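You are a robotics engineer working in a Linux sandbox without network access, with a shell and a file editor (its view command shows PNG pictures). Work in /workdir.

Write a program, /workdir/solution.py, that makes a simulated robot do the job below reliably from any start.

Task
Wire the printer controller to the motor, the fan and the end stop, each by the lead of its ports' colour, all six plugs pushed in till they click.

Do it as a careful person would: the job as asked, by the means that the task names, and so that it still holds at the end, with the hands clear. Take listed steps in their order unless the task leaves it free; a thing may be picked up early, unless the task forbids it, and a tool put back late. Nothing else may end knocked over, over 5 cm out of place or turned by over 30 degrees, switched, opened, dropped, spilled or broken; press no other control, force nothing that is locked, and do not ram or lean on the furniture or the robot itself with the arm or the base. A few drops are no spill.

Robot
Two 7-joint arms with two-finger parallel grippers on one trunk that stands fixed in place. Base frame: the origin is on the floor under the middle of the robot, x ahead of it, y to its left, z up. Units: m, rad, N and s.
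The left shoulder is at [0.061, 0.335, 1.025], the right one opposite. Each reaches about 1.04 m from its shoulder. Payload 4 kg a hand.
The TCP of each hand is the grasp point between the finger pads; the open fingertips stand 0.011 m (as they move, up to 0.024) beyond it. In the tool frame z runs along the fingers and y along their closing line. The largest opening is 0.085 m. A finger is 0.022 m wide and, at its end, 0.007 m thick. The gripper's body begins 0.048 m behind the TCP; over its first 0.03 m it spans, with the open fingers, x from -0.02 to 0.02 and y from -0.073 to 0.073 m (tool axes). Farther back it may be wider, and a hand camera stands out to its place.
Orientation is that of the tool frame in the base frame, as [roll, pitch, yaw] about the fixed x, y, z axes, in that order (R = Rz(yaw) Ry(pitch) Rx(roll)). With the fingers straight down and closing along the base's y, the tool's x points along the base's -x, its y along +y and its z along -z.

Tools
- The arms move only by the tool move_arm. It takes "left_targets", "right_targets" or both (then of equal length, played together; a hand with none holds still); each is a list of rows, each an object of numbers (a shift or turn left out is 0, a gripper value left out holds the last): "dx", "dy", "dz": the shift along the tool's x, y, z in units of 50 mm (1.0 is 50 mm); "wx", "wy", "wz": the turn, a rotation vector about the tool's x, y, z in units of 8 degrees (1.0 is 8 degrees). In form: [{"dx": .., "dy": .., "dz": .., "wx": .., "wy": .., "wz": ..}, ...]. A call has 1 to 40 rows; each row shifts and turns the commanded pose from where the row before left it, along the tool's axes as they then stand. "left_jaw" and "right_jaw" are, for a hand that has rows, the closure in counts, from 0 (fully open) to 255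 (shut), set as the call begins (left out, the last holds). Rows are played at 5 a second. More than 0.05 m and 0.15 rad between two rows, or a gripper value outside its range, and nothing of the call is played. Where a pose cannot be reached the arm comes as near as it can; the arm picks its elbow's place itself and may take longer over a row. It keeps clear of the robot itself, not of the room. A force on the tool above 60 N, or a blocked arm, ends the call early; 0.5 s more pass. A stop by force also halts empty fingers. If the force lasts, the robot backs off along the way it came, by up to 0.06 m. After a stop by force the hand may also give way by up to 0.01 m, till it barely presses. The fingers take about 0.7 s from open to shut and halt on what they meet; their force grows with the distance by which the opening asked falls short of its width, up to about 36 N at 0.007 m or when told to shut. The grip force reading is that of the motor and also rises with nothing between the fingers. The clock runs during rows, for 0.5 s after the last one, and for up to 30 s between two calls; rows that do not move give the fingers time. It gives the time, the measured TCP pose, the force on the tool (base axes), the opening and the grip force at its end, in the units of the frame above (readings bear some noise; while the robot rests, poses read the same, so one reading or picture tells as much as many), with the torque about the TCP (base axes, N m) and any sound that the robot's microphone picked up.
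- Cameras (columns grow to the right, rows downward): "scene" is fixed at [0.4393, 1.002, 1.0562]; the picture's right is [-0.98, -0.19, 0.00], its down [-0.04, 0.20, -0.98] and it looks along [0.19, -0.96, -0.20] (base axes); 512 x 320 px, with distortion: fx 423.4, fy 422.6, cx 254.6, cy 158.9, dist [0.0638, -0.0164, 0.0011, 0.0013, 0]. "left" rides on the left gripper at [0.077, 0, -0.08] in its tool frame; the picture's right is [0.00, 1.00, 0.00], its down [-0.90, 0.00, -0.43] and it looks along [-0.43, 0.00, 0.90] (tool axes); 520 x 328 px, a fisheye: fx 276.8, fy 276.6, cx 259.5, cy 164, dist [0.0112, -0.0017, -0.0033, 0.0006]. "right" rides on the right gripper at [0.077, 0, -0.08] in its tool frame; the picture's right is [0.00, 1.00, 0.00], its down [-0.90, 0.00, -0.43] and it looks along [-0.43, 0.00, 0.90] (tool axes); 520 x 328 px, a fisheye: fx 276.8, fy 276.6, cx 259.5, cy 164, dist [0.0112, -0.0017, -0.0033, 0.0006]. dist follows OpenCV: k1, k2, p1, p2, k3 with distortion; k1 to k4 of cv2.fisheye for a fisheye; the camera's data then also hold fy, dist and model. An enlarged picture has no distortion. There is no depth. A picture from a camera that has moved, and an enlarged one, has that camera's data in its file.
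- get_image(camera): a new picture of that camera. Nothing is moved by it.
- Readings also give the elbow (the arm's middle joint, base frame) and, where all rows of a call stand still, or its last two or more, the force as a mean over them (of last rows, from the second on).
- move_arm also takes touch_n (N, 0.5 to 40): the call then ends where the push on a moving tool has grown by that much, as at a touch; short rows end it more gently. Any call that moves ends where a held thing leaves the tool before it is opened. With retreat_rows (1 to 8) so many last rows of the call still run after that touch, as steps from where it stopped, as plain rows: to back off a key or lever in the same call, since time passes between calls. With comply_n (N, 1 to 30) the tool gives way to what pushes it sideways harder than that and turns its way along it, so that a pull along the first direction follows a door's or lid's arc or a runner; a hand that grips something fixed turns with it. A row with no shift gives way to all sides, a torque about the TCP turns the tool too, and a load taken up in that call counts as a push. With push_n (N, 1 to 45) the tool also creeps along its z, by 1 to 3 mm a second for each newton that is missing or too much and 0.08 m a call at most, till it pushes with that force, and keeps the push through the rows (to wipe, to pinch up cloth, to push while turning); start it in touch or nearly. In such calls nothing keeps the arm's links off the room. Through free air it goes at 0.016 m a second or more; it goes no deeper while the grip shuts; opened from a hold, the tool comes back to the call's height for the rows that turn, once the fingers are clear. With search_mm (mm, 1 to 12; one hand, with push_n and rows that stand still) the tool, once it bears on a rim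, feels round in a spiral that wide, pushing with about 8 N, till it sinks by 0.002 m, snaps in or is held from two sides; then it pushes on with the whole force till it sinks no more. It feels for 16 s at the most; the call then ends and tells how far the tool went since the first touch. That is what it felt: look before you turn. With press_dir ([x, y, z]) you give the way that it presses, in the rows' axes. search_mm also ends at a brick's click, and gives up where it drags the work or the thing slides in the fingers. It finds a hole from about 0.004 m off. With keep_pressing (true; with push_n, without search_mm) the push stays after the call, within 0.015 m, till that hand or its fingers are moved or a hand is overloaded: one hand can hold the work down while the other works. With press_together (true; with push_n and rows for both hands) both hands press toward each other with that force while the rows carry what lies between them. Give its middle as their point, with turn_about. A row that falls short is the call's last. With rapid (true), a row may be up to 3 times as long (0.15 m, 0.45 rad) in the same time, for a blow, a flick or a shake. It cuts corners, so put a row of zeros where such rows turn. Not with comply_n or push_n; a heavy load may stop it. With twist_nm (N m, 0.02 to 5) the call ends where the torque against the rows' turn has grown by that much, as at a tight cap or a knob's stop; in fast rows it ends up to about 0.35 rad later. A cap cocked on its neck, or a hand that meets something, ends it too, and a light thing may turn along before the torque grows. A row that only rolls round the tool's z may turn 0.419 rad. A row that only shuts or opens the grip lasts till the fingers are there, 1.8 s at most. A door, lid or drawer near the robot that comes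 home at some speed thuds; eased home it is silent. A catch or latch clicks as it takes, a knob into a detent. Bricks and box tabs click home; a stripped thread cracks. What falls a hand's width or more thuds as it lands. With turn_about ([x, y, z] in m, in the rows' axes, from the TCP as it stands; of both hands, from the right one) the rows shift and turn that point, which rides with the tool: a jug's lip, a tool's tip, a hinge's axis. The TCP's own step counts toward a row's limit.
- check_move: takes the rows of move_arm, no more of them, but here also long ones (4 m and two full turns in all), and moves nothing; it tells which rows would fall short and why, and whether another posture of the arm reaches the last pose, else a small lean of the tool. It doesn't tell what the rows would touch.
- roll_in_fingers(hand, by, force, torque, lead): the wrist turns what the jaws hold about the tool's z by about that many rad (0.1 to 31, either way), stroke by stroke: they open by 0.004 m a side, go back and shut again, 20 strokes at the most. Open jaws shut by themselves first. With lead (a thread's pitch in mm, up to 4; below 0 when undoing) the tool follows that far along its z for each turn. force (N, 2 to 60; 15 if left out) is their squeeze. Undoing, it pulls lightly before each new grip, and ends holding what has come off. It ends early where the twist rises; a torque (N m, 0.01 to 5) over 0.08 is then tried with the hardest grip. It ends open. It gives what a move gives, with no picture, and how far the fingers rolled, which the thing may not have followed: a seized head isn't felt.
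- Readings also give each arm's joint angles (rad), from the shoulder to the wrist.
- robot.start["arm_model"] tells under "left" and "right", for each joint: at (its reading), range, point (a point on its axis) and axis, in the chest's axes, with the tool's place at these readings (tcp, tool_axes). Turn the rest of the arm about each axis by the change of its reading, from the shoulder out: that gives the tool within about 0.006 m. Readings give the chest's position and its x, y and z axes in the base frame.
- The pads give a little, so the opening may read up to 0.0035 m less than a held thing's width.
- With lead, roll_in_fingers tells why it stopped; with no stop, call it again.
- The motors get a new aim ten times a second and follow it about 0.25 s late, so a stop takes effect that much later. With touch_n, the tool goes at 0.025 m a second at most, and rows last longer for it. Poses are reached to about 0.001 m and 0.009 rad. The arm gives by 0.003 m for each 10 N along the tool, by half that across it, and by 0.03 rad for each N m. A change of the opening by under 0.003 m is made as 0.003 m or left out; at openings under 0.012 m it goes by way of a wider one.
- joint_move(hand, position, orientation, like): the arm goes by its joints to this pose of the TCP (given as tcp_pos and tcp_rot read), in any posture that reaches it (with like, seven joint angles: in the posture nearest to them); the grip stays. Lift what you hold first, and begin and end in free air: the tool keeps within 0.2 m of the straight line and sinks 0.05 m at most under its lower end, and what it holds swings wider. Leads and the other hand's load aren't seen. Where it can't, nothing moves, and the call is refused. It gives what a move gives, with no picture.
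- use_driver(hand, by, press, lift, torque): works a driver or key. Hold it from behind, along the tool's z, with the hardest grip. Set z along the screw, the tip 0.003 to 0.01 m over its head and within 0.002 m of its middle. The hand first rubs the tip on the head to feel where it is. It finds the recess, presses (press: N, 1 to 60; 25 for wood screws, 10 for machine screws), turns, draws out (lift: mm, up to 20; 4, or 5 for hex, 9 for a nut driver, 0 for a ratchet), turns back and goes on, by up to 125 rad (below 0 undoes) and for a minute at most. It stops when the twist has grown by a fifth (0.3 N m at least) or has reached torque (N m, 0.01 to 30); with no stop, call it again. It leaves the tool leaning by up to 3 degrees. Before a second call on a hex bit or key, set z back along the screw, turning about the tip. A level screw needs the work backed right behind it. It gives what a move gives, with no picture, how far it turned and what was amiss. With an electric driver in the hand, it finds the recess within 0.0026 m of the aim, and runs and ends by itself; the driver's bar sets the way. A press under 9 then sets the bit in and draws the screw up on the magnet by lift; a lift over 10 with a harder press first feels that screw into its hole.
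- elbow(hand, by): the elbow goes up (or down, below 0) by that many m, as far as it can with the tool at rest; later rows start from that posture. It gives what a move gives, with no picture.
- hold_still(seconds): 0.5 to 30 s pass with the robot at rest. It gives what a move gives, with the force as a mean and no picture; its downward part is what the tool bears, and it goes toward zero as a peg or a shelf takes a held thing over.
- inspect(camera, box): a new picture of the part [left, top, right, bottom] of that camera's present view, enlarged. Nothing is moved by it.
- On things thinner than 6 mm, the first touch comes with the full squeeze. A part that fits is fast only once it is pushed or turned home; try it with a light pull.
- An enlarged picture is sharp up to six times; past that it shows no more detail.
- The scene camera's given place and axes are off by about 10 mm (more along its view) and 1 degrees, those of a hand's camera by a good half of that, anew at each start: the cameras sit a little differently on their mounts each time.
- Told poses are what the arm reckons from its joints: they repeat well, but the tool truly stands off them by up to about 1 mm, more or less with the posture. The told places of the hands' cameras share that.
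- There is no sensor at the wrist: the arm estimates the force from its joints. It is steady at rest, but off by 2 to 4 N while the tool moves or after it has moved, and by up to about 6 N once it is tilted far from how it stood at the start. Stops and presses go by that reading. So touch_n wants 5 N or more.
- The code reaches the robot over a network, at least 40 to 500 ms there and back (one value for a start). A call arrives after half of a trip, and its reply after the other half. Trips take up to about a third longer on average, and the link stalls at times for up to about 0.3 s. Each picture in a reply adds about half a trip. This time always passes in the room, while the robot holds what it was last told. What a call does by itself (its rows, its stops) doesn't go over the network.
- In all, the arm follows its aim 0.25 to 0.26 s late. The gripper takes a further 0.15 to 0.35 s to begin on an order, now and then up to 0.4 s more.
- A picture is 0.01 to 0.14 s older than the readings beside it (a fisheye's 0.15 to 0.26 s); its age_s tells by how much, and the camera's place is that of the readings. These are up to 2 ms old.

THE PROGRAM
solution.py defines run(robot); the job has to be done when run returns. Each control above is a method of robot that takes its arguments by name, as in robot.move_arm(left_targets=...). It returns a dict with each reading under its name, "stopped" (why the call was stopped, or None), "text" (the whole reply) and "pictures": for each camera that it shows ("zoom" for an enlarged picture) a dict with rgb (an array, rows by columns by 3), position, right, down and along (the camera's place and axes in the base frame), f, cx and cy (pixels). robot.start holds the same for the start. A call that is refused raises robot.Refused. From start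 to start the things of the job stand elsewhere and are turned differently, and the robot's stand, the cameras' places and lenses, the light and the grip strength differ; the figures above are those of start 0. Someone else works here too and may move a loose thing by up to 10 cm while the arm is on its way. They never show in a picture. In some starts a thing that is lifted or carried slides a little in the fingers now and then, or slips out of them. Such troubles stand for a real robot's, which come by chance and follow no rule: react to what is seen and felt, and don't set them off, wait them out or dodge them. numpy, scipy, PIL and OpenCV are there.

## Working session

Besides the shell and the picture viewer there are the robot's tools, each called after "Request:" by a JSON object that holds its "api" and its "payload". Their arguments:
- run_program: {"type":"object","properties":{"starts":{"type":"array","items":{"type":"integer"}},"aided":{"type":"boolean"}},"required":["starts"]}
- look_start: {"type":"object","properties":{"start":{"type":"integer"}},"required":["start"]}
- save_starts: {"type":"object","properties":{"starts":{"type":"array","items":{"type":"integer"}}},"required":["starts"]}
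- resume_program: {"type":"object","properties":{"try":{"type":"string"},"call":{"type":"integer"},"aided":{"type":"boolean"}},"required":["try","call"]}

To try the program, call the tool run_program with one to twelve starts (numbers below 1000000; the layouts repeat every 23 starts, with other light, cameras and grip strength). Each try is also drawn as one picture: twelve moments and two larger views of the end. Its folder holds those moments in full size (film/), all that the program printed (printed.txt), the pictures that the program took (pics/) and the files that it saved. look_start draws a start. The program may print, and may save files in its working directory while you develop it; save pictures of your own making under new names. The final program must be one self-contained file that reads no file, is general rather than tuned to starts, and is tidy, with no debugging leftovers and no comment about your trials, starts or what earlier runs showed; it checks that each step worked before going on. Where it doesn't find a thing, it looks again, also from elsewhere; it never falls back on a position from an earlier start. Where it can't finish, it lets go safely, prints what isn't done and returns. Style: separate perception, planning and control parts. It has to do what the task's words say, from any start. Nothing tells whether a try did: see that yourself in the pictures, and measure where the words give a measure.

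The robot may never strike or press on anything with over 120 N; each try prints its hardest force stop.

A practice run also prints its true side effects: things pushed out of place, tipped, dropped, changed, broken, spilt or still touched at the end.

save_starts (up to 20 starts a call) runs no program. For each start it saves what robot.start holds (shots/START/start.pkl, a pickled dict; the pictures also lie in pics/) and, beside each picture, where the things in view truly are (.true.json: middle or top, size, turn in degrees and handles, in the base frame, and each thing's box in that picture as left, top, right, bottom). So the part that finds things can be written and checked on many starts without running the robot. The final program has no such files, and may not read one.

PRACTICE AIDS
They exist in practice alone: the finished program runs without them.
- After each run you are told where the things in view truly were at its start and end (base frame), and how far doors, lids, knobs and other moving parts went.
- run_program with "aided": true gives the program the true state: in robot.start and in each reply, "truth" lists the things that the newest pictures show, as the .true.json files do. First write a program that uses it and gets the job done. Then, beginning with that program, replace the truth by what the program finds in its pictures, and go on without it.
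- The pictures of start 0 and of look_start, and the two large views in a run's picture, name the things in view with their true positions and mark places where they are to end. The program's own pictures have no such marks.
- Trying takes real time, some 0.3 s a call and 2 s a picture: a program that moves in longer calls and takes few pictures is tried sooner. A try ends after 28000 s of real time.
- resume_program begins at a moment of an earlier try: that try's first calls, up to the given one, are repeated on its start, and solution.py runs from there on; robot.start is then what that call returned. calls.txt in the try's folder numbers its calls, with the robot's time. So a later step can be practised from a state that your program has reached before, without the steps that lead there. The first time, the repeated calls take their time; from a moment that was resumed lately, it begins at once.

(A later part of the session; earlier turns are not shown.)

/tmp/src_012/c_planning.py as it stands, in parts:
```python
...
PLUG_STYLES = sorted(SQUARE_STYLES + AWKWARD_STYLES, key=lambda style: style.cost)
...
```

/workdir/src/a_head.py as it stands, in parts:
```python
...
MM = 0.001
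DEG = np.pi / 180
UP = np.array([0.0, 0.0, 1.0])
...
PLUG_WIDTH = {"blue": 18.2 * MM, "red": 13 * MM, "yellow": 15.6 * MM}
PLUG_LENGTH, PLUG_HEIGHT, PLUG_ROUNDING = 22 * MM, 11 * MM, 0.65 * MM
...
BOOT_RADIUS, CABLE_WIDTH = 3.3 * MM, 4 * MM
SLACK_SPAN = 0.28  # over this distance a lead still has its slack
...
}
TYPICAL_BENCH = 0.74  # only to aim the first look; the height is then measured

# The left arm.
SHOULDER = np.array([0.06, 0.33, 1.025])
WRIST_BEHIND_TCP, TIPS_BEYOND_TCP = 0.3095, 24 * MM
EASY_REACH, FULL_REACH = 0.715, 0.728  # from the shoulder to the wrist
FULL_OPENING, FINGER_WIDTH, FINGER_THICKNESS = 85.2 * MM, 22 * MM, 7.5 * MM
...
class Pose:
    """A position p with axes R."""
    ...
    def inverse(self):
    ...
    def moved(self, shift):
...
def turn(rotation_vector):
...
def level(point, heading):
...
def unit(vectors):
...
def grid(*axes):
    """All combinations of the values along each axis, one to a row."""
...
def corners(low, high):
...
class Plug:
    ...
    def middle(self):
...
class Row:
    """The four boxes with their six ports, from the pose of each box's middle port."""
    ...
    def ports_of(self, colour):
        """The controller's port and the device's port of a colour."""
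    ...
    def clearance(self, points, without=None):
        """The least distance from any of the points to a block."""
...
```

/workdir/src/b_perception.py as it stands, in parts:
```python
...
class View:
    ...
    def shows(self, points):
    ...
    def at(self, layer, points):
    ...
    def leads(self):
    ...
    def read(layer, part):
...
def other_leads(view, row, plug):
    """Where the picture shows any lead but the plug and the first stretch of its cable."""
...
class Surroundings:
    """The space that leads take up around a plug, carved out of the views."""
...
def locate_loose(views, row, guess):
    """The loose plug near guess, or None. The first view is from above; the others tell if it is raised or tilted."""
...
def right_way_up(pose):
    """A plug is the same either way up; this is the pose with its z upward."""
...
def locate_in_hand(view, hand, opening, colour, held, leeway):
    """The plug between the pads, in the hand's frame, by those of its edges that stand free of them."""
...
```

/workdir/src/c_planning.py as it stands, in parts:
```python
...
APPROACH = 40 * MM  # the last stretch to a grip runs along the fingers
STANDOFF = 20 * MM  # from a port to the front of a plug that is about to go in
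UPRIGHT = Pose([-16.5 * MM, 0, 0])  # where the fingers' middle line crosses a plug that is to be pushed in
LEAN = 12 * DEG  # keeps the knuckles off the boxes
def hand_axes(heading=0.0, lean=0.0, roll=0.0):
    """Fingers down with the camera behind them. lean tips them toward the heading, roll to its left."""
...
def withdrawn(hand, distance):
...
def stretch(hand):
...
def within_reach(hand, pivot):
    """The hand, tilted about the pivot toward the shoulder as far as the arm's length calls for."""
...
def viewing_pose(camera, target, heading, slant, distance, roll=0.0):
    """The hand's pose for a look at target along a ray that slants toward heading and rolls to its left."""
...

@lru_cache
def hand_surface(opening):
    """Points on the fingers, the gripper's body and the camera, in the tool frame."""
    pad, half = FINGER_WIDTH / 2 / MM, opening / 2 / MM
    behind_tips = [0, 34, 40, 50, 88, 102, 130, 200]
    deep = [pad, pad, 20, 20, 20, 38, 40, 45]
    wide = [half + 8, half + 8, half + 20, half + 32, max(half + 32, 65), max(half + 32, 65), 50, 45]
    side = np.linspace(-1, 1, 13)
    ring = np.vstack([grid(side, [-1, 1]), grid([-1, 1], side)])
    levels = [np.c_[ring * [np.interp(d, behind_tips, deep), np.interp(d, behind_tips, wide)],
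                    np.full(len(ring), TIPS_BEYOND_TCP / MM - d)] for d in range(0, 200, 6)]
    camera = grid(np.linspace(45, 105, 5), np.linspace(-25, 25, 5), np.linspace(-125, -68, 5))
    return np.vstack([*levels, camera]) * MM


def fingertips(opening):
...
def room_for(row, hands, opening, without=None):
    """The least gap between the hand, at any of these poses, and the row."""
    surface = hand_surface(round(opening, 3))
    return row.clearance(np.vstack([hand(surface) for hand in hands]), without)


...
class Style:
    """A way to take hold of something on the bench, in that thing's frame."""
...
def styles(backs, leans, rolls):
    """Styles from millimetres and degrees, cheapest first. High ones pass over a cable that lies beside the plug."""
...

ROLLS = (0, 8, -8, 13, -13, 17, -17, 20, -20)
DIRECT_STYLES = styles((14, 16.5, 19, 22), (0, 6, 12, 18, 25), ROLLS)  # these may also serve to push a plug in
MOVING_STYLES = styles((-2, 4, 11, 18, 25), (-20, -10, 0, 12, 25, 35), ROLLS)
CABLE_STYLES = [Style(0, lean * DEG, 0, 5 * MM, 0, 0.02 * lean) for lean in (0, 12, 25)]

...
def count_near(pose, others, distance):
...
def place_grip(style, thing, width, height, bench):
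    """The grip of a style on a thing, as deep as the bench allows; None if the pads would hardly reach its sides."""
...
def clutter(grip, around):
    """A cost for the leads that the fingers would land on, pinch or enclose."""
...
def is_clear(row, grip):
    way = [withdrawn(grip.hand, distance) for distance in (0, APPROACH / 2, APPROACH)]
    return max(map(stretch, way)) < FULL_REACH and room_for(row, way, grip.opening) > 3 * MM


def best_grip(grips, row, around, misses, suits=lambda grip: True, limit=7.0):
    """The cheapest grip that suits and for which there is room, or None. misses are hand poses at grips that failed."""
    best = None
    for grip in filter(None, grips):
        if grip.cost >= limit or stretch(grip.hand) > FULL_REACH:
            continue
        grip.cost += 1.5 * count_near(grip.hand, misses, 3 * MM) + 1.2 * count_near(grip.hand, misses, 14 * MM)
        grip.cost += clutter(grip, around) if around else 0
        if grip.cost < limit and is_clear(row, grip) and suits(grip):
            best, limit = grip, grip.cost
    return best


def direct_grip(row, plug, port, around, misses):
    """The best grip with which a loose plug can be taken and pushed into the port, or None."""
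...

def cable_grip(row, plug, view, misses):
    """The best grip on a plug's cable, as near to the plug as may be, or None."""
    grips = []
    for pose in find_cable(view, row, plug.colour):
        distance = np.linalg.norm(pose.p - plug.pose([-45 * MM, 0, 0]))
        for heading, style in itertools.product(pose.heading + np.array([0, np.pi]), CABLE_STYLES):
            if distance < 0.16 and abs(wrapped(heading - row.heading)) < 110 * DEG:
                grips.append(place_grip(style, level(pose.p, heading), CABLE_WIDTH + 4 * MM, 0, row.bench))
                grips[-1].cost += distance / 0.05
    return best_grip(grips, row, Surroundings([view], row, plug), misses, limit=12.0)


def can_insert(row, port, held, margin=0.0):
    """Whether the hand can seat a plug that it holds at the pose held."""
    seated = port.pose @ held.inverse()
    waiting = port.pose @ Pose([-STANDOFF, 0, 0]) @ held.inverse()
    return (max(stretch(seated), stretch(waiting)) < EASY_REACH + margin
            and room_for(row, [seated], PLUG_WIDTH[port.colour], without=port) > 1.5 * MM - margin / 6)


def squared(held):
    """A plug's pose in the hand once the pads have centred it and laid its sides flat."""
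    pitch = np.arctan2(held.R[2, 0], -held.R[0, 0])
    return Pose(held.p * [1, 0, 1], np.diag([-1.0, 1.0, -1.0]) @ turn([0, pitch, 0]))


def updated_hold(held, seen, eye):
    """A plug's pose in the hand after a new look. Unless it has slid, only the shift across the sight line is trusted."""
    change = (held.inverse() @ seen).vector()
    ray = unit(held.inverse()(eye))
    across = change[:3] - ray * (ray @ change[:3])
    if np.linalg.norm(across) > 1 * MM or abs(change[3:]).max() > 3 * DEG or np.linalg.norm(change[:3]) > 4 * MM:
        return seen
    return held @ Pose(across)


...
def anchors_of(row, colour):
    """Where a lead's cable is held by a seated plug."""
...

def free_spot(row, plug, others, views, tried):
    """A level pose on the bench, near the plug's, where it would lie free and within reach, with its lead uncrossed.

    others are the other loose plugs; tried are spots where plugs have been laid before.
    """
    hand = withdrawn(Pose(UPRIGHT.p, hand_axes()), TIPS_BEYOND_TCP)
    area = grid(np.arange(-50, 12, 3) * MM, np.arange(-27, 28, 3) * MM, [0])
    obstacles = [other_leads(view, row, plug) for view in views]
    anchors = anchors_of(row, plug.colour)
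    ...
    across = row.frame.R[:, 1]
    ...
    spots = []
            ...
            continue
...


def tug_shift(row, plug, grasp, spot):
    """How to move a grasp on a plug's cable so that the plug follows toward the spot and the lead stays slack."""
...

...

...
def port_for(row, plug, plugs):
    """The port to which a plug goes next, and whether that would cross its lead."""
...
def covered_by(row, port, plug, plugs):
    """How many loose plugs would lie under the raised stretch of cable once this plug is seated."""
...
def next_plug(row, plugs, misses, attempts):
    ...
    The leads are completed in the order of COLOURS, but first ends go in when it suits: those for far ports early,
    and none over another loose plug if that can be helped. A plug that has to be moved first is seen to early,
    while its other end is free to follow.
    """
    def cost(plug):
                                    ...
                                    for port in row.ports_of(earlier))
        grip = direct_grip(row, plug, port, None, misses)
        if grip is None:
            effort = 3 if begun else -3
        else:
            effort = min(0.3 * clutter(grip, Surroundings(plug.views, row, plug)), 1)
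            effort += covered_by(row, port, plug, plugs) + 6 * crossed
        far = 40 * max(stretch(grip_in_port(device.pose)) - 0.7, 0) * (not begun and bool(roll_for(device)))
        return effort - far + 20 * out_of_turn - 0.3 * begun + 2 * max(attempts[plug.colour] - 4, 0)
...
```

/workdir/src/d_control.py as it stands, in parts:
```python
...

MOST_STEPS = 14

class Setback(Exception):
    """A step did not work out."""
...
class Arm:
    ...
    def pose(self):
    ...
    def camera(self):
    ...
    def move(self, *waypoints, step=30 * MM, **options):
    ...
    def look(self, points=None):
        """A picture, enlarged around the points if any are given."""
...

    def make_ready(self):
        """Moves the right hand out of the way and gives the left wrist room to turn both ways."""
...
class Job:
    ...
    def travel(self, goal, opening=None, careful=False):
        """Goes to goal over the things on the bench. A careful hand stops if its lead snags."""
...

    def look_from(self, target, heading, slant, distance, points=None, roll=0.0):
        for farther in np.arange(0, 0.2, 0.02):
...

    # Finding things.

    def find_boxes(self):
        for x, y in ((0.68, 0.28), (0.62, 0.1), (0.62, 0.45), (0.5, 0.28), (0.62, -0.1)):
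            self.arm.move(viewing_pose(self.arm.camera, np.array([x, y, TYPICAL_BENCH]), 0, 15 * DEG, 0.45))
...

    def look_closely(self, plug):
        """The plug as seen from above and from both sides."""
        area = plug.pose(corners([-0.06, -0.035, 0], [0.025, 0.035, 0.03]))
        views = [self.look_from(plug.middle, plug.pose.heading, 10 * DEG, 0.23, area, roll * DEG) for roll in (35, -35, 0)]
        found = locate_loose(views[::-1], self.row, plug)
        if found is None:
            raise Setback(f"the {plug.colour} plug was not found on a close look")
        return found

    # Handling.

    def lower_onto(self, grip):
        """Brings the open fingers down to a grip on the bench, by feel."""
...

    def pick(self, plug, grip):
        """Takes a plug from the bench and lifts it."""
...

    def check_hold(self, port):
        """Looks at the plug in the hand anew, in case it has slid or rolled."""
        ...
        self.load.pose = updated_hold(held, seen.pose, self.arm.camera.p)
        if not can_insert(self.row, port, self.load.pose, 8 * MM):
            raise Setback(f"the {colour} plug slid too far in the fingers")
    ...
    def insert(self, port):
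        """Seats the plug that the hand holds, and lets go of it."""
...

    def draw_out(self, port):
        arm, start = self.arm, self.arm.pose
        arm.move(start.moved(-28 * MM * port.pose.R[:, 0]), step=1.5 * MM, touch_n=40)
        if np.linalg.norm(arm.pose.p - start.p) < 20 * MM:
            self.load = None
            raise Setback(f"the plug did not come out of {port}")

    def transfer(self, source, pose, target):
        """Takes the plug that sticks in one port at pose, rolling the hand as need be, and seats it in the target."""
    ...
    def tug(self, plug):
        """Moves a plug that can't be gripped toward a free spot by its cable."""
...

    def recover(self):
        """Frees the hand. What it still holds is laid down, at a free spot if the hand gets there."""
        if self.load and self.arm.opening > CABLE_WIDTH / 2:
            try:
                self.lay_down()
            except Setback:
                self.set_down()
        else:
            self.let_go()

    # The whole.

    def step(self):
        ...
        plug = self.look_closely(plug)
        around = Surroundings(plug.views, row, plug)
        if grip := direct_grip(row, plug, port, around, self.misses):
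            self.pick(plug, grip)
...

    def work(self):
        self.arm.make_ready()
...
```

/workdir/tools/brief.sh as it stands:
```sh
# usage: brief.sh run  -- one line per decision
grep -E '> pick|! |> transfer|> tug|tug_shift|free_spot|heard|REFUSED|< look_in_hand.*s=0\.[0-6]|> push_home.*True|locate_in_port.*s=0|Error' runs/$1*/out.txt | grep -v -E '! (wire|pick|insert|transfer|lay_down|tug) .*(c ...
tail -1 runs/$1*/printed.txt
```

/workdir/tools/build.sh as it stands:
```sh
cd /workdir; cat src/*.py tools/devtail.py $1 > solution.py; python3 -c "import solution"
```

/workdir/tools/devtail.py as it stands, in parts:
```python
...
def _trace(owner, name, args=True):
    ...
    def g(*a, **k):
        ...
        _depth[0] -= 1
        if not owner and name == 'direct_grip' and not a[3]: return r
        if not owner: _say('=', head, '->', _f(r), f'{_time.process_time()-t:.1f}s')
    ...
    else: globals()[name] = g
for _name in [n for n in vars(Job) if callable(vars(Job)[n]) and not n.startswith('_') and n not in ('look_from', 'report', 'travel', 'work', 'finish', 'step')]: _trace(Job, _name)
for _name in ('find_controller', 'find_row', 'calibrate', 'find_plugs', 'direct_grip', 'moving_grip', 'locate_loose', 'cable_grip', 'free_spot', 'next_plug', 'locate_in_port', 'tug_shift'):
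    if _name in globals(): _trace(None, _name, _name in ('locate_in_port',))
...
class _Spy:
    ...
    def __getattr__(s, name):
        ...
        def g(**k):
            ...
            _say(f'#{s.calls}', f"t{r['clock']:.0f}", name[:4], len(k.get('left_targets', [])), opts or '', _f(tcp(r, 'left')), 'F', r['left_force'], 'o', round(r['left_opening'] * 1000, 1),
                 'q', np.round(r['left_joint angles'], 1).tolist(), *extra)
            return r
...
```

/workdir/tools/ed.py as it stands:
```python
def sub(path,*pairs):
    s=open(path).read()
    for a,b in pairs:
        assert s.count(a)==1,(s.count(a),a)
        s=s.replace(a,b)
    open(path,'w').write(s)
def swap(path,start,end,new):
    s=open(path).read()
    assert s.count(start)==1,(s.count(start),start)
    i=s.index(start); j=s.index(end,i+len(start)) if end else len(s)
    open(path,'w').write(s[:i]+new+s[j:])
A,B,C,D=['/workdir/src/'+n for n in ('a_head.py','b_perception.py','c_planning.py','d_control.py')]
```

```bash
cd /workdir && rm -rf /tmp/src_014 && cp -r src /tmp/src_014 && cat > e.py <<'EOF'
exec(open('tools/ed.py').read())
sub(A,
('TYPICAL_BENCH = 0.74  # only to aim the first look; the height is then measured\n',
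 'TYPICAL_BENCH = 0.74  # only to aim the first look; the height is then measured\n'
 'BACK_ROOM = 0.2  # a wall may stand behind the boxes: the arm goes no farther than this behind their fronts\n'),
('EASY_REACH, FULL_REACH = 0.715, 0.728  # from the shoulder to the wrist',
 'LEAST_REACH, EASY_REACH, FULL_REACH = 0.33, 0.715, 0.728  # from the shoulder to the wrist'))

sub(C,
('''@lru_cache
def hand_surface(opening):
    """Points on the fingers, the gripper's body and the camera, in the tool frame."""
    pad, half = FINGER_WIDTH / 2 / MM, opening / 2 / MM
    behind_tips = [0, 34, 40, 50, 88, 102, 130, 200]''',
'''def free_view(row, camera, target, heading, slant, distance, roll=0.0):
    """A viewing pose at that distance or as much farther as leaves the open hand room, or None."""
    for farther in np.arange(0, 0.2, 0.02):
        hand = viewing_pose(camera, target, heading, slant, distance + farther, roll)
        if (stretch(hand) > LEAST_REACH and room_for(row, [hand], FULL_OPENING) > 15 * MM
                and hand(fingertips(FULL_OPENING))[:, 2].min() > row.bench + 0.05):
            return hand
    return None


def close_views(row, camera, target):
    """The hand's poses for up to three close looks from different sides, the steepest first."""
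    hands, sights = [], []
    for slant, roll in np.array([(10, 0), (10, 35), (10, -35), (45, 0), (30, 25), (30, -25)]) * DEG:
        hand = free_view(row, camera, target, row.heading, slant, 0.23, roll)
        if hand is None or len(hands) == 3:
            continue
        sight = unit(target - hand(camera.p))
        if all(sight @ other < np.cos(20 * DEG) for other in sights):
            hands.append(hand)
            sights.append(sight)
    return hands


def elbow_shift(hand, elbow):
    """How far to raise the elbow (below 0, to lower it) so that it stays on the robot's side, away from any wall."""
    axis = unit(withdrawn(hand, WRIST_BEHIND_TCP).p - SHOULDER)
    inward = unit(np.cross(axis, UP))
    top = np.cross(inward, axis)
    aside, above = (elbow - SHOULDER) @ inward, (elbow - SHOULDER) @ top
    swivel = np.arctan2(aside, above)
    if swivel > 50 * DEG or abs(swivel) < 12 * DEG:
        return 0.0
    return (np.hypot(aside, above) * np.cos(68 * DEG if swivel > 0 else 0) - above) * top[2]


@lru_cache
def hand_surface(opening):
    """Points on the fingers, the gripper's body, the wrist and the camera, in the tool frame."""
    pad, half = FINGER_WIDTH / 2 / MM, opening / 2 / MM
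    behind_tips = [0, 34, 40, 50, 88, 102, 130, 200]'''),
('for d in range(0, 200, 6)]', 'for d in (*range(0, 200, 6), 280, 370)]'),
('''    """The least gap between the hand, at any of these poses, and the row."""
    surface = hand_surface(round(opening, 3))
    return row.clearance(np.vstack([hand(surface) for hand in hands]), without)
''','''    """The least gap between the hand, at any of these poses, and the row or the space behind it."""
    points = np.vstack([hand(hand_surface(round(opening, 3))) for hand in hands])
    return min(row.clearance(points, without), BACK_ROOM - row.frame.inverse()(points)[:, 0].max())
'''),
('''ROLLS = (0, 8, -8, 13, -13, 17, -17, 20, -20)
DIRECT_STYLES = styles((14, 16.5, 19, 22), (0, 6, 12, 18, 25), ROLLS)  # these may also serve to push a plug in
MOVING_STYLES = styles((-2, 4, 11, 18, 25), (-20, -10, 0, 12, 25, 35), ROLLS)
''','''PLUG_STYLES = styles((-2, 4, 10, 14, 16.5, 19, 22, 25), (-20, -10, 0, 6, 12, 18, 25, 35),
                     (0, 8, -8, 13, -13, 17, -17, 20, -20))
REGRIP_STYLE = Style(-UPRIGHT.p[0], LEAN, 0, 3 * MM, 1 * MM, 0)
REGRIP_COST = 1.5
'''),
('''    return max(map(stretch, way)) < FULL_REACH and room_for(row, way, grip.opening) > 3 * MM
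''','''    return all(0.9 * LEAST_REACH < stretch(hand) < FULL_REACH for hand in way) and room_for(row, way, grip.opening) > 3 * MM
'''))
swap(C,'def best_grip(','def cable_grip(','''def best_grip(grips, row, around, misses, surcharge=lambda grip: 0, limit=8.0):
    """The cheapest grip for which there is room, or None. misses are hand poses at grips that failed."""
    best = None
    for grip in filter(None, grips):
        if grip.cost >= limit or stretch(grip.hand) > FULL_REACH:
            continue
        grip.cost += 1.5 * count_near(grip.hand, misses, 3 * MM) + 1.2 * count_near(grip.hand, misses, 14 * MM)
        grip.cost += clutter(grip, around) if around else 0
        if grip.cost < limit and is_clear(row, grip):
            grip.cost += surcharge(grip)
            if grip.cost < limit:
                best, limit = grip, grip.cost
    return best


def plug_grip(row, plug, port, around, misses):
    """The best grip on a loose plug, across its width or its height, or None. It costs more if it can't push it in."""
    def surcharge(grip):
        held = grip.hand.inverse() @ plug.pose
        return REGRIP_COST * (bool(grip.style.roll) or abs(held.R[1, 1]) < 0.7 or not is_good_hold(row, port, squared(held)))

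    sides = [(plug.pose, PLUG_WIDTH[plug.colour], PLUG_HEIGHT),
             (right_way_up(plug.pose @ Pose(R=turn([np.pi / 2, 0, 0]))), PLUG_HEIGHT, PLUG_WIDTH[plug.colour])]
    grips = (place_grip(style, *side, row.bench) for style in PLUG_STYLES for side in sides if side[0].R[2, 2] > 0.4)
    return best_grip(grips, row, around, misses, surcharge)


''')
swap(C,'def can_insert(','def squared(','''def is_good_hold(row, port, held, margin=0.0):
    """Whether the hand can seat a plug that it holds at the pose held: by its body, within reach and with room."""
    seated = port.pose @ held.inverse()
    waiting = port.pose @ Pose([-STANDOFF, 0, 0]) @ held.inverse()
    pads = held.inverse()([0, 0, TIPS_BEYOND_TCP - 5 * MM])
    return (-pads[0] < PLUG_LENGTH + 1 * MM + margin / 2 and max(stretch(seated), stretch(waiting)) < EASY_REACH + margin
            and room_for(row, [seated], PLUG_WIDTH[port.colour], without=port) > 1.5 * MM - margin / 6)


''')
swap(C,'def free_spot(','def tug_shift(','''def free_spot(row, plug, others, views, tried, to_stay=True):
    """A level pose on the bench, near the plug's, where it would lie free and within an upright hand's reach.

    others are the other loose plugs; tried are spots that have been used before.
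    If the plug is to stay there, its lead should not be crossed.
    """
    hand = withdrawn(Pose(UPRIGHT.p, hand_axes(0, LEAN)), TIPS_BEYOND_TCP)
    area = grid(np.arange(-40, 12, 3) * MM, np.arange(-27, 28, 3) * MM, [0])
    obstacles = [other_leads(view, row, plug) for view in views]
    anchors = anchors_of(row, plug.colour)
    mates = anchors + [other.middle for other in others if other.colour == plug.colour]
    across = row.frame.R[:, 1]
    empty = [port.pose.p for port in row.ports_of(plug.colour) if not port.filled]
    side = np.sign(((empty[0] if anchors else plug.middle) - mates[0]) @ across) if mates else 0
    spots = []
    for x, y, angle in grid(np.arange(-150, -30, 10) * MM, np.arange(-240, 241, 10) * MM, np.array([0, -20, 20]) * DEG):
        spot = row.frame @ level([x, y, PLUG_HEIGHT / 2], angle)
        distance = np.linalg.norm(spot.p - plug.pose.p)
        if distance > 0.3 or not LEAST_REACH < stretch(spot @ hand) < EASY_REACH:
            continue
        crowd = np.max([view.at(layer, spot(area)) * view.shows(spot(area))
                        for view, layer in zip(views, obstacles)], 0).mean()
        taut = sum(max(np.linalg.norm(spot([-50 * MM, 0, 0]) - anchor) - 0.7 * SLACK_SPAN, 0) for anchor in anchors)
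        crossed = sum(np.clip(50 * MM - side * (spot.p - mate) @ across, 0, 60 * MM) for mate in mates[:1]) * to_stay
        spots.append((distance + 3 * crowd + 5 * taut + 2 * crossed + 0.03 * abs(angle)
                      + 0.1 * count_near(spot, tried, 20 * MM), spot))
    return min(spots, key=lambda spot: spot[0], default=(0, plug.pose))[1]


''')
sub(C,('''        grip = direct_grip(row, plug, port, None, misses)
        if grip is None:
            effort = 3 if begun else -3
        else:
            effort = min(0.3 * clutter(grip, Surroundings(plug.views, row, plug)), 1)
            effort += covered_by(row, port, plug, plugs) + 6 * crossed
''','''        grip = plug_grip(row, plug, port, None, misses)
        effort = covered_by(row, port, plug, plugs) + 8 * crossed
        if grip is None or grip.cost >= REGRIP_COST:
            effort += 3 if begun else -3
        else:
            effort += min(0.3 * clutter(grip, Surroundings(plug.views, row, plug)), 1)
'''),
('''A plug that has to be moved first is seen to early,
    while its other end is free to follow.''','''A plug that is awkward to take is seen to early,
    while its other end is free to follow.'''))

sub(D,
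('''    def make_ready(self):''','''    def tuck_elbow(self):
        shift = elbow_shift(self.pose, np.array(self.reading["left_elbow"]))
        if abs(shift) > 0.03:
            self.reading = self.robot.elbow(hand="left", by=float(shift))

    def make_ready(self):'''),
('((0.68, 0.28), (0.62, 0.1), (0.62, 0.45), (0.5, 0.28), (0.62, -0.1))','((0.68, 0.28), (0.62, 0.1), (0.78, 0.25), (0.5, 0.28), (0.62, -0.1))'),
('''        if not can_insert(self.row, port, self.load.pose, 8 * MM):''','''        if not is_good_hold(self.row, port, self.load.pose, 8 * MM):'''),
('MOST_STEPS = 14','MOST_STEPS = 16'))
swap(D,'    def look_from(','    # Finding things.','''    def look_with(self, hand, points):
        self.travel(hand, FULL_OPENING)
        view = self.arm.look(points)
        self.arm.tuck_elbow()
        return view

    def look_from(self, target, heading, slant, distance, points):
        """A picture of the points from that side, or from more in front if the hand has no room there."""
        for heading, slant in ((heading, slant), (self.row.heading, slant), (self.row.heading, 35 * DEG)):
            if hand := free_view(self.row, self.arm.camera, target, heading, slant, distance):
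                return self.look_with(hand, points)
        return self.arm.look()

''')
swap(D,'    def look_closely(','    # Handling.','''    def look_closely(self, plug):
        """The plug as seen from above and from two sides."""
        area = plug.pose(corners([-0.06, -0.035, 0], [0.025, 0.035, 0.03]))
        views = [self.look_with(hand, area) for hand in close_views(self.row, self.arm.camera, plug.middle)[::-1]]
        found = locate_loose(views[::-1], self.row, plug) if views else None
        if found is None:
            raise Setback(f"the {plug.colour} plug was not found on a close look")
        return found

''')
swap(D,'    def pick(','    def check_hold(','''    def close_on(self, plug, grip):
        """Shuts the fingers on a plug that lies between them, and notes how they hold it."""
        arm = self.arm
        arm.grip(0)
        if not PLUG_HEIGHT - 2 * MM < arm.opening < grip.width + 1.5 * MM:
            self.misses.append(grip.hand)
            raise Setback(f"the fingers did not close on the {plug.colour} plug alone")
        self.load = Plug(plug.colour, arm.pose.inverse() @ plug.pose)
        if abs(self.load.pose.R[1, 1]) > 0.7:
            self.load.pose = squared(self.load.pose)

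    def pick(self, plug, grip):
        """Takes a plug from the bench and lifts it."""
        self.lower_onto(grip)
        self.close_on(plug, grip)
        self.taken = plug
        if not grip.style.roll and abs(plug.pose.R[2, 2] - 1) < 1e-4:
            seen = self.look_in_hand((3, 1, 0.02, 0.02, 0.02, 0.02))
            self.load = seen if seen.score > 0.4 else self.load
        self.lift()

    def regrip(self):
        """Rests the plug on the bench between the barely opened fingers, and takes it again squarely."""
        arm, colour = self.arm, self.load.colour
        plug = Plug(colour, self.bring_down(to_stay=False))
        grip = place_grip(REGRIP_STYLE, plug.pose, PLUG_WIDTH[colour], PLUG_HEIGHT, self.row.bench)
        self.load = None
        arm.grip(grip.opening)
        arm.move(grip.hand.moved(3 * MM * UP), grip.hand, step=2 * MM, touch_n=7)
        self.close_on(plug, grip)
        seen = self.look_in_hand((4, 1, 1, 0.3, 5, 0.3))
        self.load = seen if seen.score > 0.4 else self.load
        self.lift()

    def holds_well(self, port):
        square = abs(self.arm.opening - PLUG_WIDTH[port.colour]) < 0.45 * MM
        return square and is_good_hold(self.row, port, self.load.pose, 4 * MM)

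    def look_in_hand(self, leeway):
        hand, load = self.arm.pose, self.load
        view = self.arm.look((hand @ load.pose)(corners([-28 * MM, -13 * MM, -9 * MM], [12 * MM, 13 * MM, 9 * MM])))
        return locate_in_hand(view, hand, self.arm.opening, load.colour, load.pose, leeway)

    def lift(self):
        """Draws the plug back a little, from under anything that lies on it, and raises it."""
        hand = self.arm.pose
        back = hand.moved(-12 * MM * (hand @ self.load.pose).R[:, 0] + 4 * MM * UP)
        if not self.arm.move(back, withdrawn(back, APPROACH), touch_n=12):
            raise Setback(f"the {self.load.colour} lead did not come up freely")

    def let_go(self):
        """Opens the fingers a little and draws them out from among the leads."""
        arm, self.load = self.arm, None
        arm.grip(arm.opening + 10 * MM)
        if arm.pose.p[2] < self.row.bench + 0.08:
            arm.move(withdrawn(arm.pose, APPROACH), step=10 * MM)

    def lower_load(self):
        """Lowers the plug till it or a finger touches."""
        arm = self.arm
        lowest = min(arm.pose(fingertips(arm.opening))[:, 2].min(), (arm.pose @ self.load.pose).p[2] - PLUG_HEIGHT / 2)
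        arm.move(arm.pose.moved((self.row.bench + 1 * MM - lowest) * UP), step=3 * MM, touch_n=7)

    def bring_down(self, to_stay):
        """Takes the plug to a free spot on the bench, which is returned, and still holds it."""
        spot = free_spot(self.row, self.taken, self.plugs, self.views, self.spots, to_stay)
        self.spots.append(spot)
        self.travel(resting_hand(spot, self.load.pose).moved(25 * MM * UP), careful=True)
        self.lower_load()
        return spot

''')
swap(D,'    def draw_out(','    def transfer(','''    def draw_out(self, port):
        """Pulls the plug straight back. The second move makes up for what the arm had given under a push."""
        out = self.arm.pose.moved(-26 * MM * port.pose.R[:, 0])
        if not all(self.arm.move(out, step=1.5 * MM, touch_n=40) for _ in range(2)):
            self.load = None
            raise Setback(f"the plug did not come out of {port}")

''')
swap(D,'    def recover(','    # The whole.','''    def recover(self):
        """Frees the hand. What it still holds is laid down, at a free spot if the hand gets there."""
        if self.load and self.arm.opening > CABLE_WIDTH / 2:
            try:
                self.bring_down(to_stay=True)
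            except Setback:
                self.lower_load()
        self.let_go()

''')
swap(D,'        around = Surroundings(plug.views, row, plug)\n','    def work(','''        grip = plug_grip(row, plug, port, Surroundings(plug.views, row, plug), self.misses)
        if grip is None:
            return self.tug(plug)
        self.pick(plug, grip)
        for _ in range(2):
            if not self.holds_well(port):
                self.regrip()
        self.insert(port)

''')
sub(C,('''def updated_hold(''','''def resting_hand(spot, held):
    """The hand's pose that lays the plug flat at the spot, or as nearly as the hand can tilt."""
    hand = spot @ held.inverse()
    axis = np.cross(hand.R[:, 2], -UP)
    excess = max(np.arccos(-hand.R[2, 2]) - 40 * DEG, 0)
    return within_reach(Pose(spot.p, turn(excess * unit(axis))) @ hand.moved(-spot.p), spot.p)


def updated_hold('''))
s=open('tools/devtail.py').read()
s=s.replace("name == 'direct_grip'","name == 'plug_grip'").replace("'direct_grip', 'moving_grip'","'plug_grip'").replace("'look_from', ","'look_from', 'look_with', ")
s=s.replace("""'q', np.round(r['left_joint angles'], 1).tolist(),""","""'q', np.round(r['left_joint angles'], 1).tolist(), 'e', np.round(r['left_elbow'], 2).tolist(),""")
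open('tools/devtail.py','w').write(s)
s=open('tools/brief.sh').read()
s=s.replace("> pick|","> pick|> regrip|leant|elbo|").replace(r"s/ q \[[^]]*\]//;",r"s/ q \[[^]]*\]( e \[[^]]*\])?//;")
open('tools/brief.sh','w').write(s)
EOF
python3 e.py && sh tools/build.sh && python3 -c "import solution" && cat tools/t6.py | head -40; grep -n -E ' o 1[2-8]\.' runs/01[124]_*/out.txt | grep -E 'left_jaw.: 255' | sed -E 's/.*( o [0-9.]+).*/\1/' | sort | uniq -c
```

```text
exec(open('/workdir/tools/dev.py').read())
L=load('010')
def fit2(*a,sb=0,neff=0,**k): return fit_plug(*a,**k),''
cases=[('red',35,43,[47],(701.4,250),-7),('red',62,70,[74,83],(710.7,341.2),37),('blue',98,106,[110],(733.2,515.8),-7.6),('blue',125,129,[133],(716,418.5),35.8),('yellow',148,156,[160],(653.3,-1.5),-17),('yellow',175,183,[187],(686.7,103.9),-28.5)]
ims=[]
for col,a,b,cs,xy,h in cases:
    g=level(np.r_[xy,745.65]*MM,h*DEG)
    for k in (a,b):
        p,bias=fit2(L[k]['view'],col,g,(3,3,0.01,0.01,0.01,8)); q,b2=fit2(L[k]['view'],col,p.pose,(3,3,3,5,5,8))
        print(col,k,eul(p.pose),round(p.score,2),bias,'| free',eul(p.pose.inverse()@q.pose),b2)
    ims.append(overlay(L[b]['view'],p))
    held=L[b]['hand'].inverse()@p.pose
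    held=Pose(held.p*[1,0,1],np.diag([-1.,1,-1])@turn([0,np.arctan2(held.R[2,0],-held.R[0,0]),0]))
    for c in cs:
        hand=L[c]['hand']; o=L[c]['opening']; us=lambda P: abs(hand.inverse()(P)[:,1])<o/2-1*MM
        for sb in (0,):
            q,b2=fit2(L[c]['view'],col,hand@held,(3,1,3,0.3,8,0.3),usable=us,sb=sb,neff=30)
            print('     in hand',c,eul((hand@held).inverse()@q.pose),b2,round(q.score,2))
    ims.append(overlay(L[c]['view'],q))
mont(ims,'view/a.png',4,0.8)
      7  o 12.7
      6  o 12.8
      1  o 13.1
      4  o 13.2
      1  o 13.7
     11  o 15.6
      3  o 15.7
      6  o 16.3
      5  o 16.7
      3  o 16.8
      2  o 17.9
     16  o 18.0
      4  o 18.7
```

```bash
cd /workdir && cat > e.py <<'EOF'
exec(open('tools/ed.py').read())
sub(D,("square = abs(self.arm.opening - PLUG_WIDTH[port.colour]) < 0.45 * MM","square = -1.5 * MM < self.arm.opening - PLUG_WIDTH[port.colour] < 0.45 * MM"))
EOF
python3 e.py; cat tools/t2.py; cat > tools/lay.py <<'EOF'
exec(open('/workdir/tools/dev.py').read())
import time
ROWY={1:.348,3:.348,5:.248,8:.298,9:.248,10:.348,13:.248,16:.248,17:.348,18:.248,19:.348,21:.248,22:.298}
def true_row(s):
    c=level([.62,ROWY[s],.774],np.pi/2) if s in ROWY else level([.749,.28,.774],0)
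    return Row({'controller':c,'motor':c@Pose([0,.16,0]),'fan':c@Pose([0,-.14,0]),'end stop':c@Pose([0,-.215,0])})
def true_plugs(s):
    found=[]
    for f in glob.glob(f'/workdir/shots/{s}/pics/*.true.json'):
        for t in json.load(open(f))['things']:
            if t['name'].endswith('plug'):
                h=(t['yaw']+(90 if s in ROWY else 0))*DEG
                p=Plug(t['name'].split()[0],level([*t['centre'][:2],.7456],h)@Pose([12.3*MM,0,0]),1)
                if all(np.linalg.norm(p.pose.p-q.pose.p)>.003 for q in found): found.append(p)
    return sorted(found,key=lambda p:(p.colour,p.pose.p[0]))
CAM=Pose([.077,0,-.08],Rotation.from_matrix(np.array([[0,1,0],[-.9,0,-.43],[-.43,0,.9]]).T).as_matrix())
EOF
cat > tools/t7.py <<'EOF'
exec(open('/workdir/tools/lay.py').read())
for s in range(23):
    row=true_row(s); plugs=true_plugs(s); out=[]
    for p in plugs:
        port,cr=port_for(row,p,plugs); t=time.time(); g=plug_grip(row,p,port,None,[]); t=time.time()-t
        n=len(close_views(row,CAM,p.middle))
        if g is None or g.cost>0.5 or n<3: out.append(f"{p.colour[0]}({p.middle[0]:.2f},{p.middle[1]:.2f},{p.pose.heading/DEG:.0f}) v{n} "+('None' if g is None else f"b{g.style.back/MM:.0f} l{g.style.lean/DEG:.0f} r{g.style.roll/DEG:.0f} c{g.cost:.1f}")+f" {t:.1f}s")
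    print(s,' | '.join(out))
EOF
python3 tools/t7.py
```

```text
exec(open('/workdir/tools/dev.py').read())
SH=np.array([0.06,0.33,1.0247])
def truth(n):
    T={}
    for f in glob.glob(f'shots/{n}/pics/*.true.json'):
        for t in json.load(open(f))['things']:
            T[(t['name'],tuple(t['centre']))]=t
    return list(T.values())
for n in range(23):
    s=pickle.load(open(f'shots/{n}/start.pkl','rb'))
    v=View(s['pictures']['left'])
    g=find_controller(v)
    print(n,'q',np.array(s['left_joint angles']),'tcp',np.array(s['left_tcp_pos']),'R',np.array(s['right_tcp_pos']),'ctrl',None if g is None else (g.p[:2].round(3),round(g.heading/DEG)))
    print('    ',' '.join(f"{t['name'][0]}({t['centre'][0]:.2f},{t['centre'][1]:.2f},{t['centre'][2]-0.745:.3f};{t['yaw']+90:.0f})" for t in sorted(truth(n),key=lambda t:t['name']) if 'plug' in t['name']))
print(set(t['name'] for t in truth(1)))
0 b(0.78,0.38,-63) v3 None 0.6s | r(0.71,0.28,-89) v3 b16 l6 r8 c2.3 0.7s | r(0.71,0.18,-89) v3 b25 l6 r8 c2.8 0.8s
1 y(0.85,0.33,111) v3 b22 l0 r-13 c3.3 0.3s
2 b(0.71,0.42,-98) v3 b-2 l-10 r0 c2.9 0.8s | r(0.70,0.35,-97) v3 b16 l6 r8 c2.3 0.7s
3 
4 b(0.67,0.44,-121) v3 b19 l0 r0 c0.6 0.2s | y(0.75,0.18,-54) v3 None 0.9s
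5 b(0.42,0.28,76) v3 None 1.0s | b(0.51,0.26,76) v3 None 0.9s
6 r(0.72,0.16,-79) v3 b19 l12 r13 c3.4 0.8s | y(0.71,0.02,-91) v3 b4 l6 r0 c2.6 0.5s | y(0.72,0.13,-91) v3 b16 l0 r17 c3.7 0.8s
7 b(0.72,0.38,-60) v3 b16 l-10 r8 c2.7 0.8s
8 y(0.84,0.28,100) v3 b16 l0 r-13 c3.0 0.2s
9 y(0.85,0.17,73) v3 b16 l0 r-17 c3.7 0.1s
10 y(0.86,0.26,121) v3 b16 l-20 r-8 c3.2 0.1s
11 b(0.69,0.49,-128) v3 b16 l-20 r0 c1.9 0.4s | r(0.73,0.19,-62) v3 b16 l12 r17 c3.9 0.8s | y(0.70,0.11,-92) v3 b16 l6 r8 c2.3 0.6s
12 b(0.72,0.36,-60) v3 b16 l6 r8 c2.4 0.7s | r(0.69,0.40,-87) v3 b16 l35 r0 c0.9 0.2s | y(0.73,0.03,-76) v3 None 0.6s
13 b(0.41,0.29,68) v3 b19 l35 r-8 c4.0 0.8s | b(0.50,0.25,68) v3 None 1.1s | y(0.88,0.22,97) v2 b16 l0 r-20 c4.3 0.1s
14 b(0.69,0.44,-101) v3 b10 l-20 r0 c2.3 0.6s | y(0.73,0.11,-111) v3 b4 l-10 r17 c5.0 0.7s
15 y(0.70,0.04,-98) v3 b16 l-10 r0 c2.0 0.5s | y(0.71,0.15,-98) v3 b16 l-10 r13 c3.6 0.8s
16 y(0.82,0.14,125) v3 b16 l-20 r0 c1.9 0.2s
17 y(0.78,0.32,111) v3 b16 l6 r-8 c2.3 0.3s | y(0.88,0.36,111) v2 None 0.1s
18 y(0.84,0.16,54) v3 b16 l12 r-8 c2.5 0.2s
19 r(0.72,0.35,103) v3 None 0.8s | y(0.82,0.27,111) v3 b16 l-20 r0 c1.9 0.1s
20 b(0.71,0.37,-90) v3 b22 l0 r0 c0.8 0.3s
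21 b(0.41,0.27,81) v3 b25 l35 r0 c2.9 0.8s | b(0.51,0.26,81) v3 None 1.0s | r(0.68,0.23,119) v3 b16 l18 r0 c1.1 0.3s | y(0.77,0.20,87) v3 b16 l-10 r0 c1.8 0.3s | y(0.88,0.19,87) v2 b16 l0 r-20 c4.3 0.1s
22 y(0.86,0.19,85) v3 b16 l0 r-17 c3.7 0.1s
```

```bash
cd /workdir && sed -i "s/(t\['yaw'\]+(90 if s in ROWY else 0))/(t['yaw']+90)/" tools/lay.py && python3 tools/t7.py && sh tools/build.sh
```

```text
0 b(0.78,0.38,27) v3 None 0.7s
1 y(0.85,0.33,111) v3 b22 l0 r-13 c3.3 0.2s
2 
3 
4 y(0.75,0.18,36) v3 None 0.7s
5 b(0.42,0.28,76) v3 None 0.9s | b(0.51,0.26,76) v3 None 1.0s
6 
7 
8 y(0.84,0.28,100) v3 b16 l0 r-13 c3.0 0.2s
9 y(0.85,0.17,73) v3 b16 l0 r-17 c3.7 0.1s
10 y(0.86,0.26,121) v3 b16 l-20 r-8 c3.2 0.1s
11 
12 
13 b(0.41,0.29,68) v3 b19 l35 r-8 c4.0 0.9s | b(0.50,0.25,68) v3 None 0.9s | y(0.88,0.22,97) v2 b16 l0 r-20 c4.3 0.1s
14 
15 
16 y(0.82,0.14,125) v3 b16 l-20 r0 c1.9 0.1s
17 y(0.78,0.32,111) v3 b16 l6 r-8 c2.3 0.3s | y(0.88,0.36,111) v2 None 0.1s
18 y(0.84,0.16,54) v3 b16 l12 r-8 c2.5 0.2s
19 r(0.72,0.35,103) v3 None 0.8s | y(0.82,0.27,111) v3 b16 l-20 r0 c1.9 0.1s
20 
21 b(0.41,0.27,81) v3 b25 l35 r0 c2.9 0.8s | b(0.51,0.26,81) v3 None 1.0s | r(0.68,0.23,119) v3 b16 l18 r0 c1.1 0.3s | y(0.77,0.20,87) v3 b16 l-10 r0 c1.8 0.3s | y(0.88,0.19,87) v2 b16 l0 r-20 c4.3 0.1s
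22 y(0.86,0.19,85) v3 b16 l0 r-17 c3.7 0.1s
```

Request:
{"api": "run_program", "payload": {"starts": [9,1]}}

```text
start 9: the program ran to its end; ended at 517 s after 241 calls; force stops 0; side effects: none; picture: runs/015_start9/film.png
truly, at the start (base frame, m): blue lead middle [0.474, 0.043, 0.743]; blue plug middle [0.399, 0.119, 0.745], turned 17.0 degrees; blue plug middle [0.495, 0.148, 0.745], turned 17.0 degrees; red lead middle [0.551, 0.131, 0.743]; red plug middle [0.51, 0.237, 0.745], turned -15.0 degrees; red plug middle [0.606, 0.212, 0.745], turned -15.0 degrees; yellow lead middle [0.769, 0.09, 0.743]; yellow plug middle [0.744, 0.197, 0.745], turned -17.0 degrees; yellow plug middle [0.849, 0.165, 0.745], turned -17.0 degrees
truly, at the end (base frame, m): blue lead middle [0.514, 0.144, 0.758]; blue plug middle [0.46, 0.236, 0.774], turned 0.0 degrees; blue plug middle [0.57, 0.236, 0.774], turned -1.0 degrees; red lead middle [0.703, 0.147, 0.76]; red plug middle [0.62, 0.236, 0.774], turned 0.0 degrees; red plug middle [0.76, 0.236, 0.774], turned 0.0 degrees; yellow lead middle [0.753, 0.147, 0.757]; yellow plug middle [0.67, 0.236, 0.774], turned 0.0 degrees; yellow plug middle [0.835, 0.236, 0.774], turned 0.0 degrees; red stepper driver middle [0.95, 0.138, 0.751], turned -4.0 degrees
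Done: all six plugs clicked and are seen to be home.

start 1: the program ran to its end; ended at 556 s after 227 calls; force stops 0; side effects: none; picture: runs/015_start1/film.png
truly, at the start (base frame, m): blue lead middle [0.558, 0.13, 0.744]; blue plug middle [0.507, 0.225, 0.745], turned 1.0 degrees; blue plug middle [0.607, 0.225, 0.746], turned 1.0 degrees; red lead middle [0.609, 0.199, 0.743]; red plug middle [0.544, 0.283, 0.745], turned 10.0 degrees; red plug middle [0.642, 0.3, 0.745], turned 10.0 degrees; yellow lead middle [0.834, 0.221, 0.743]; yellow plug middle [0.748, 0.29, 0.745], turned 21.0 degrees; yellow plug middle [0.851, 0.329, 0.745], turned 21.0 degrees
truly, at the end (base frame, m): blue lead middle [0.515, 0.244, 0.757]; blue plug middle [0.46, 0.336, 0.774], turned 0.0 degrees; blue plug middle [0.57, 0.336, 0.774], turned 0.0 degrees; red lead middle [0.689, 0.246, 0.756]; red plug middle [0.62, 0.336, 0.774], turned 0.0 degrees; red plug middle [0.76, 0.336, 0.773], turned 0.0 degrees; yellow lead middle [0.753, 0.247, 0.757]; yellow plug middle [0.67, 0.336, 0.775], turned 0.0 degrees; yellow plug middle [0.835, 0.336, 0.774], turned -1.0 degrees; red stepper driver middle [0.95, 0.238, 0.751], turned -4.0 degrees; purple stepper driver middle [0.95, 0.298, 0.751], turned -9.0 degrees
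Done: all six plugs clicked and are seen to be home.
```

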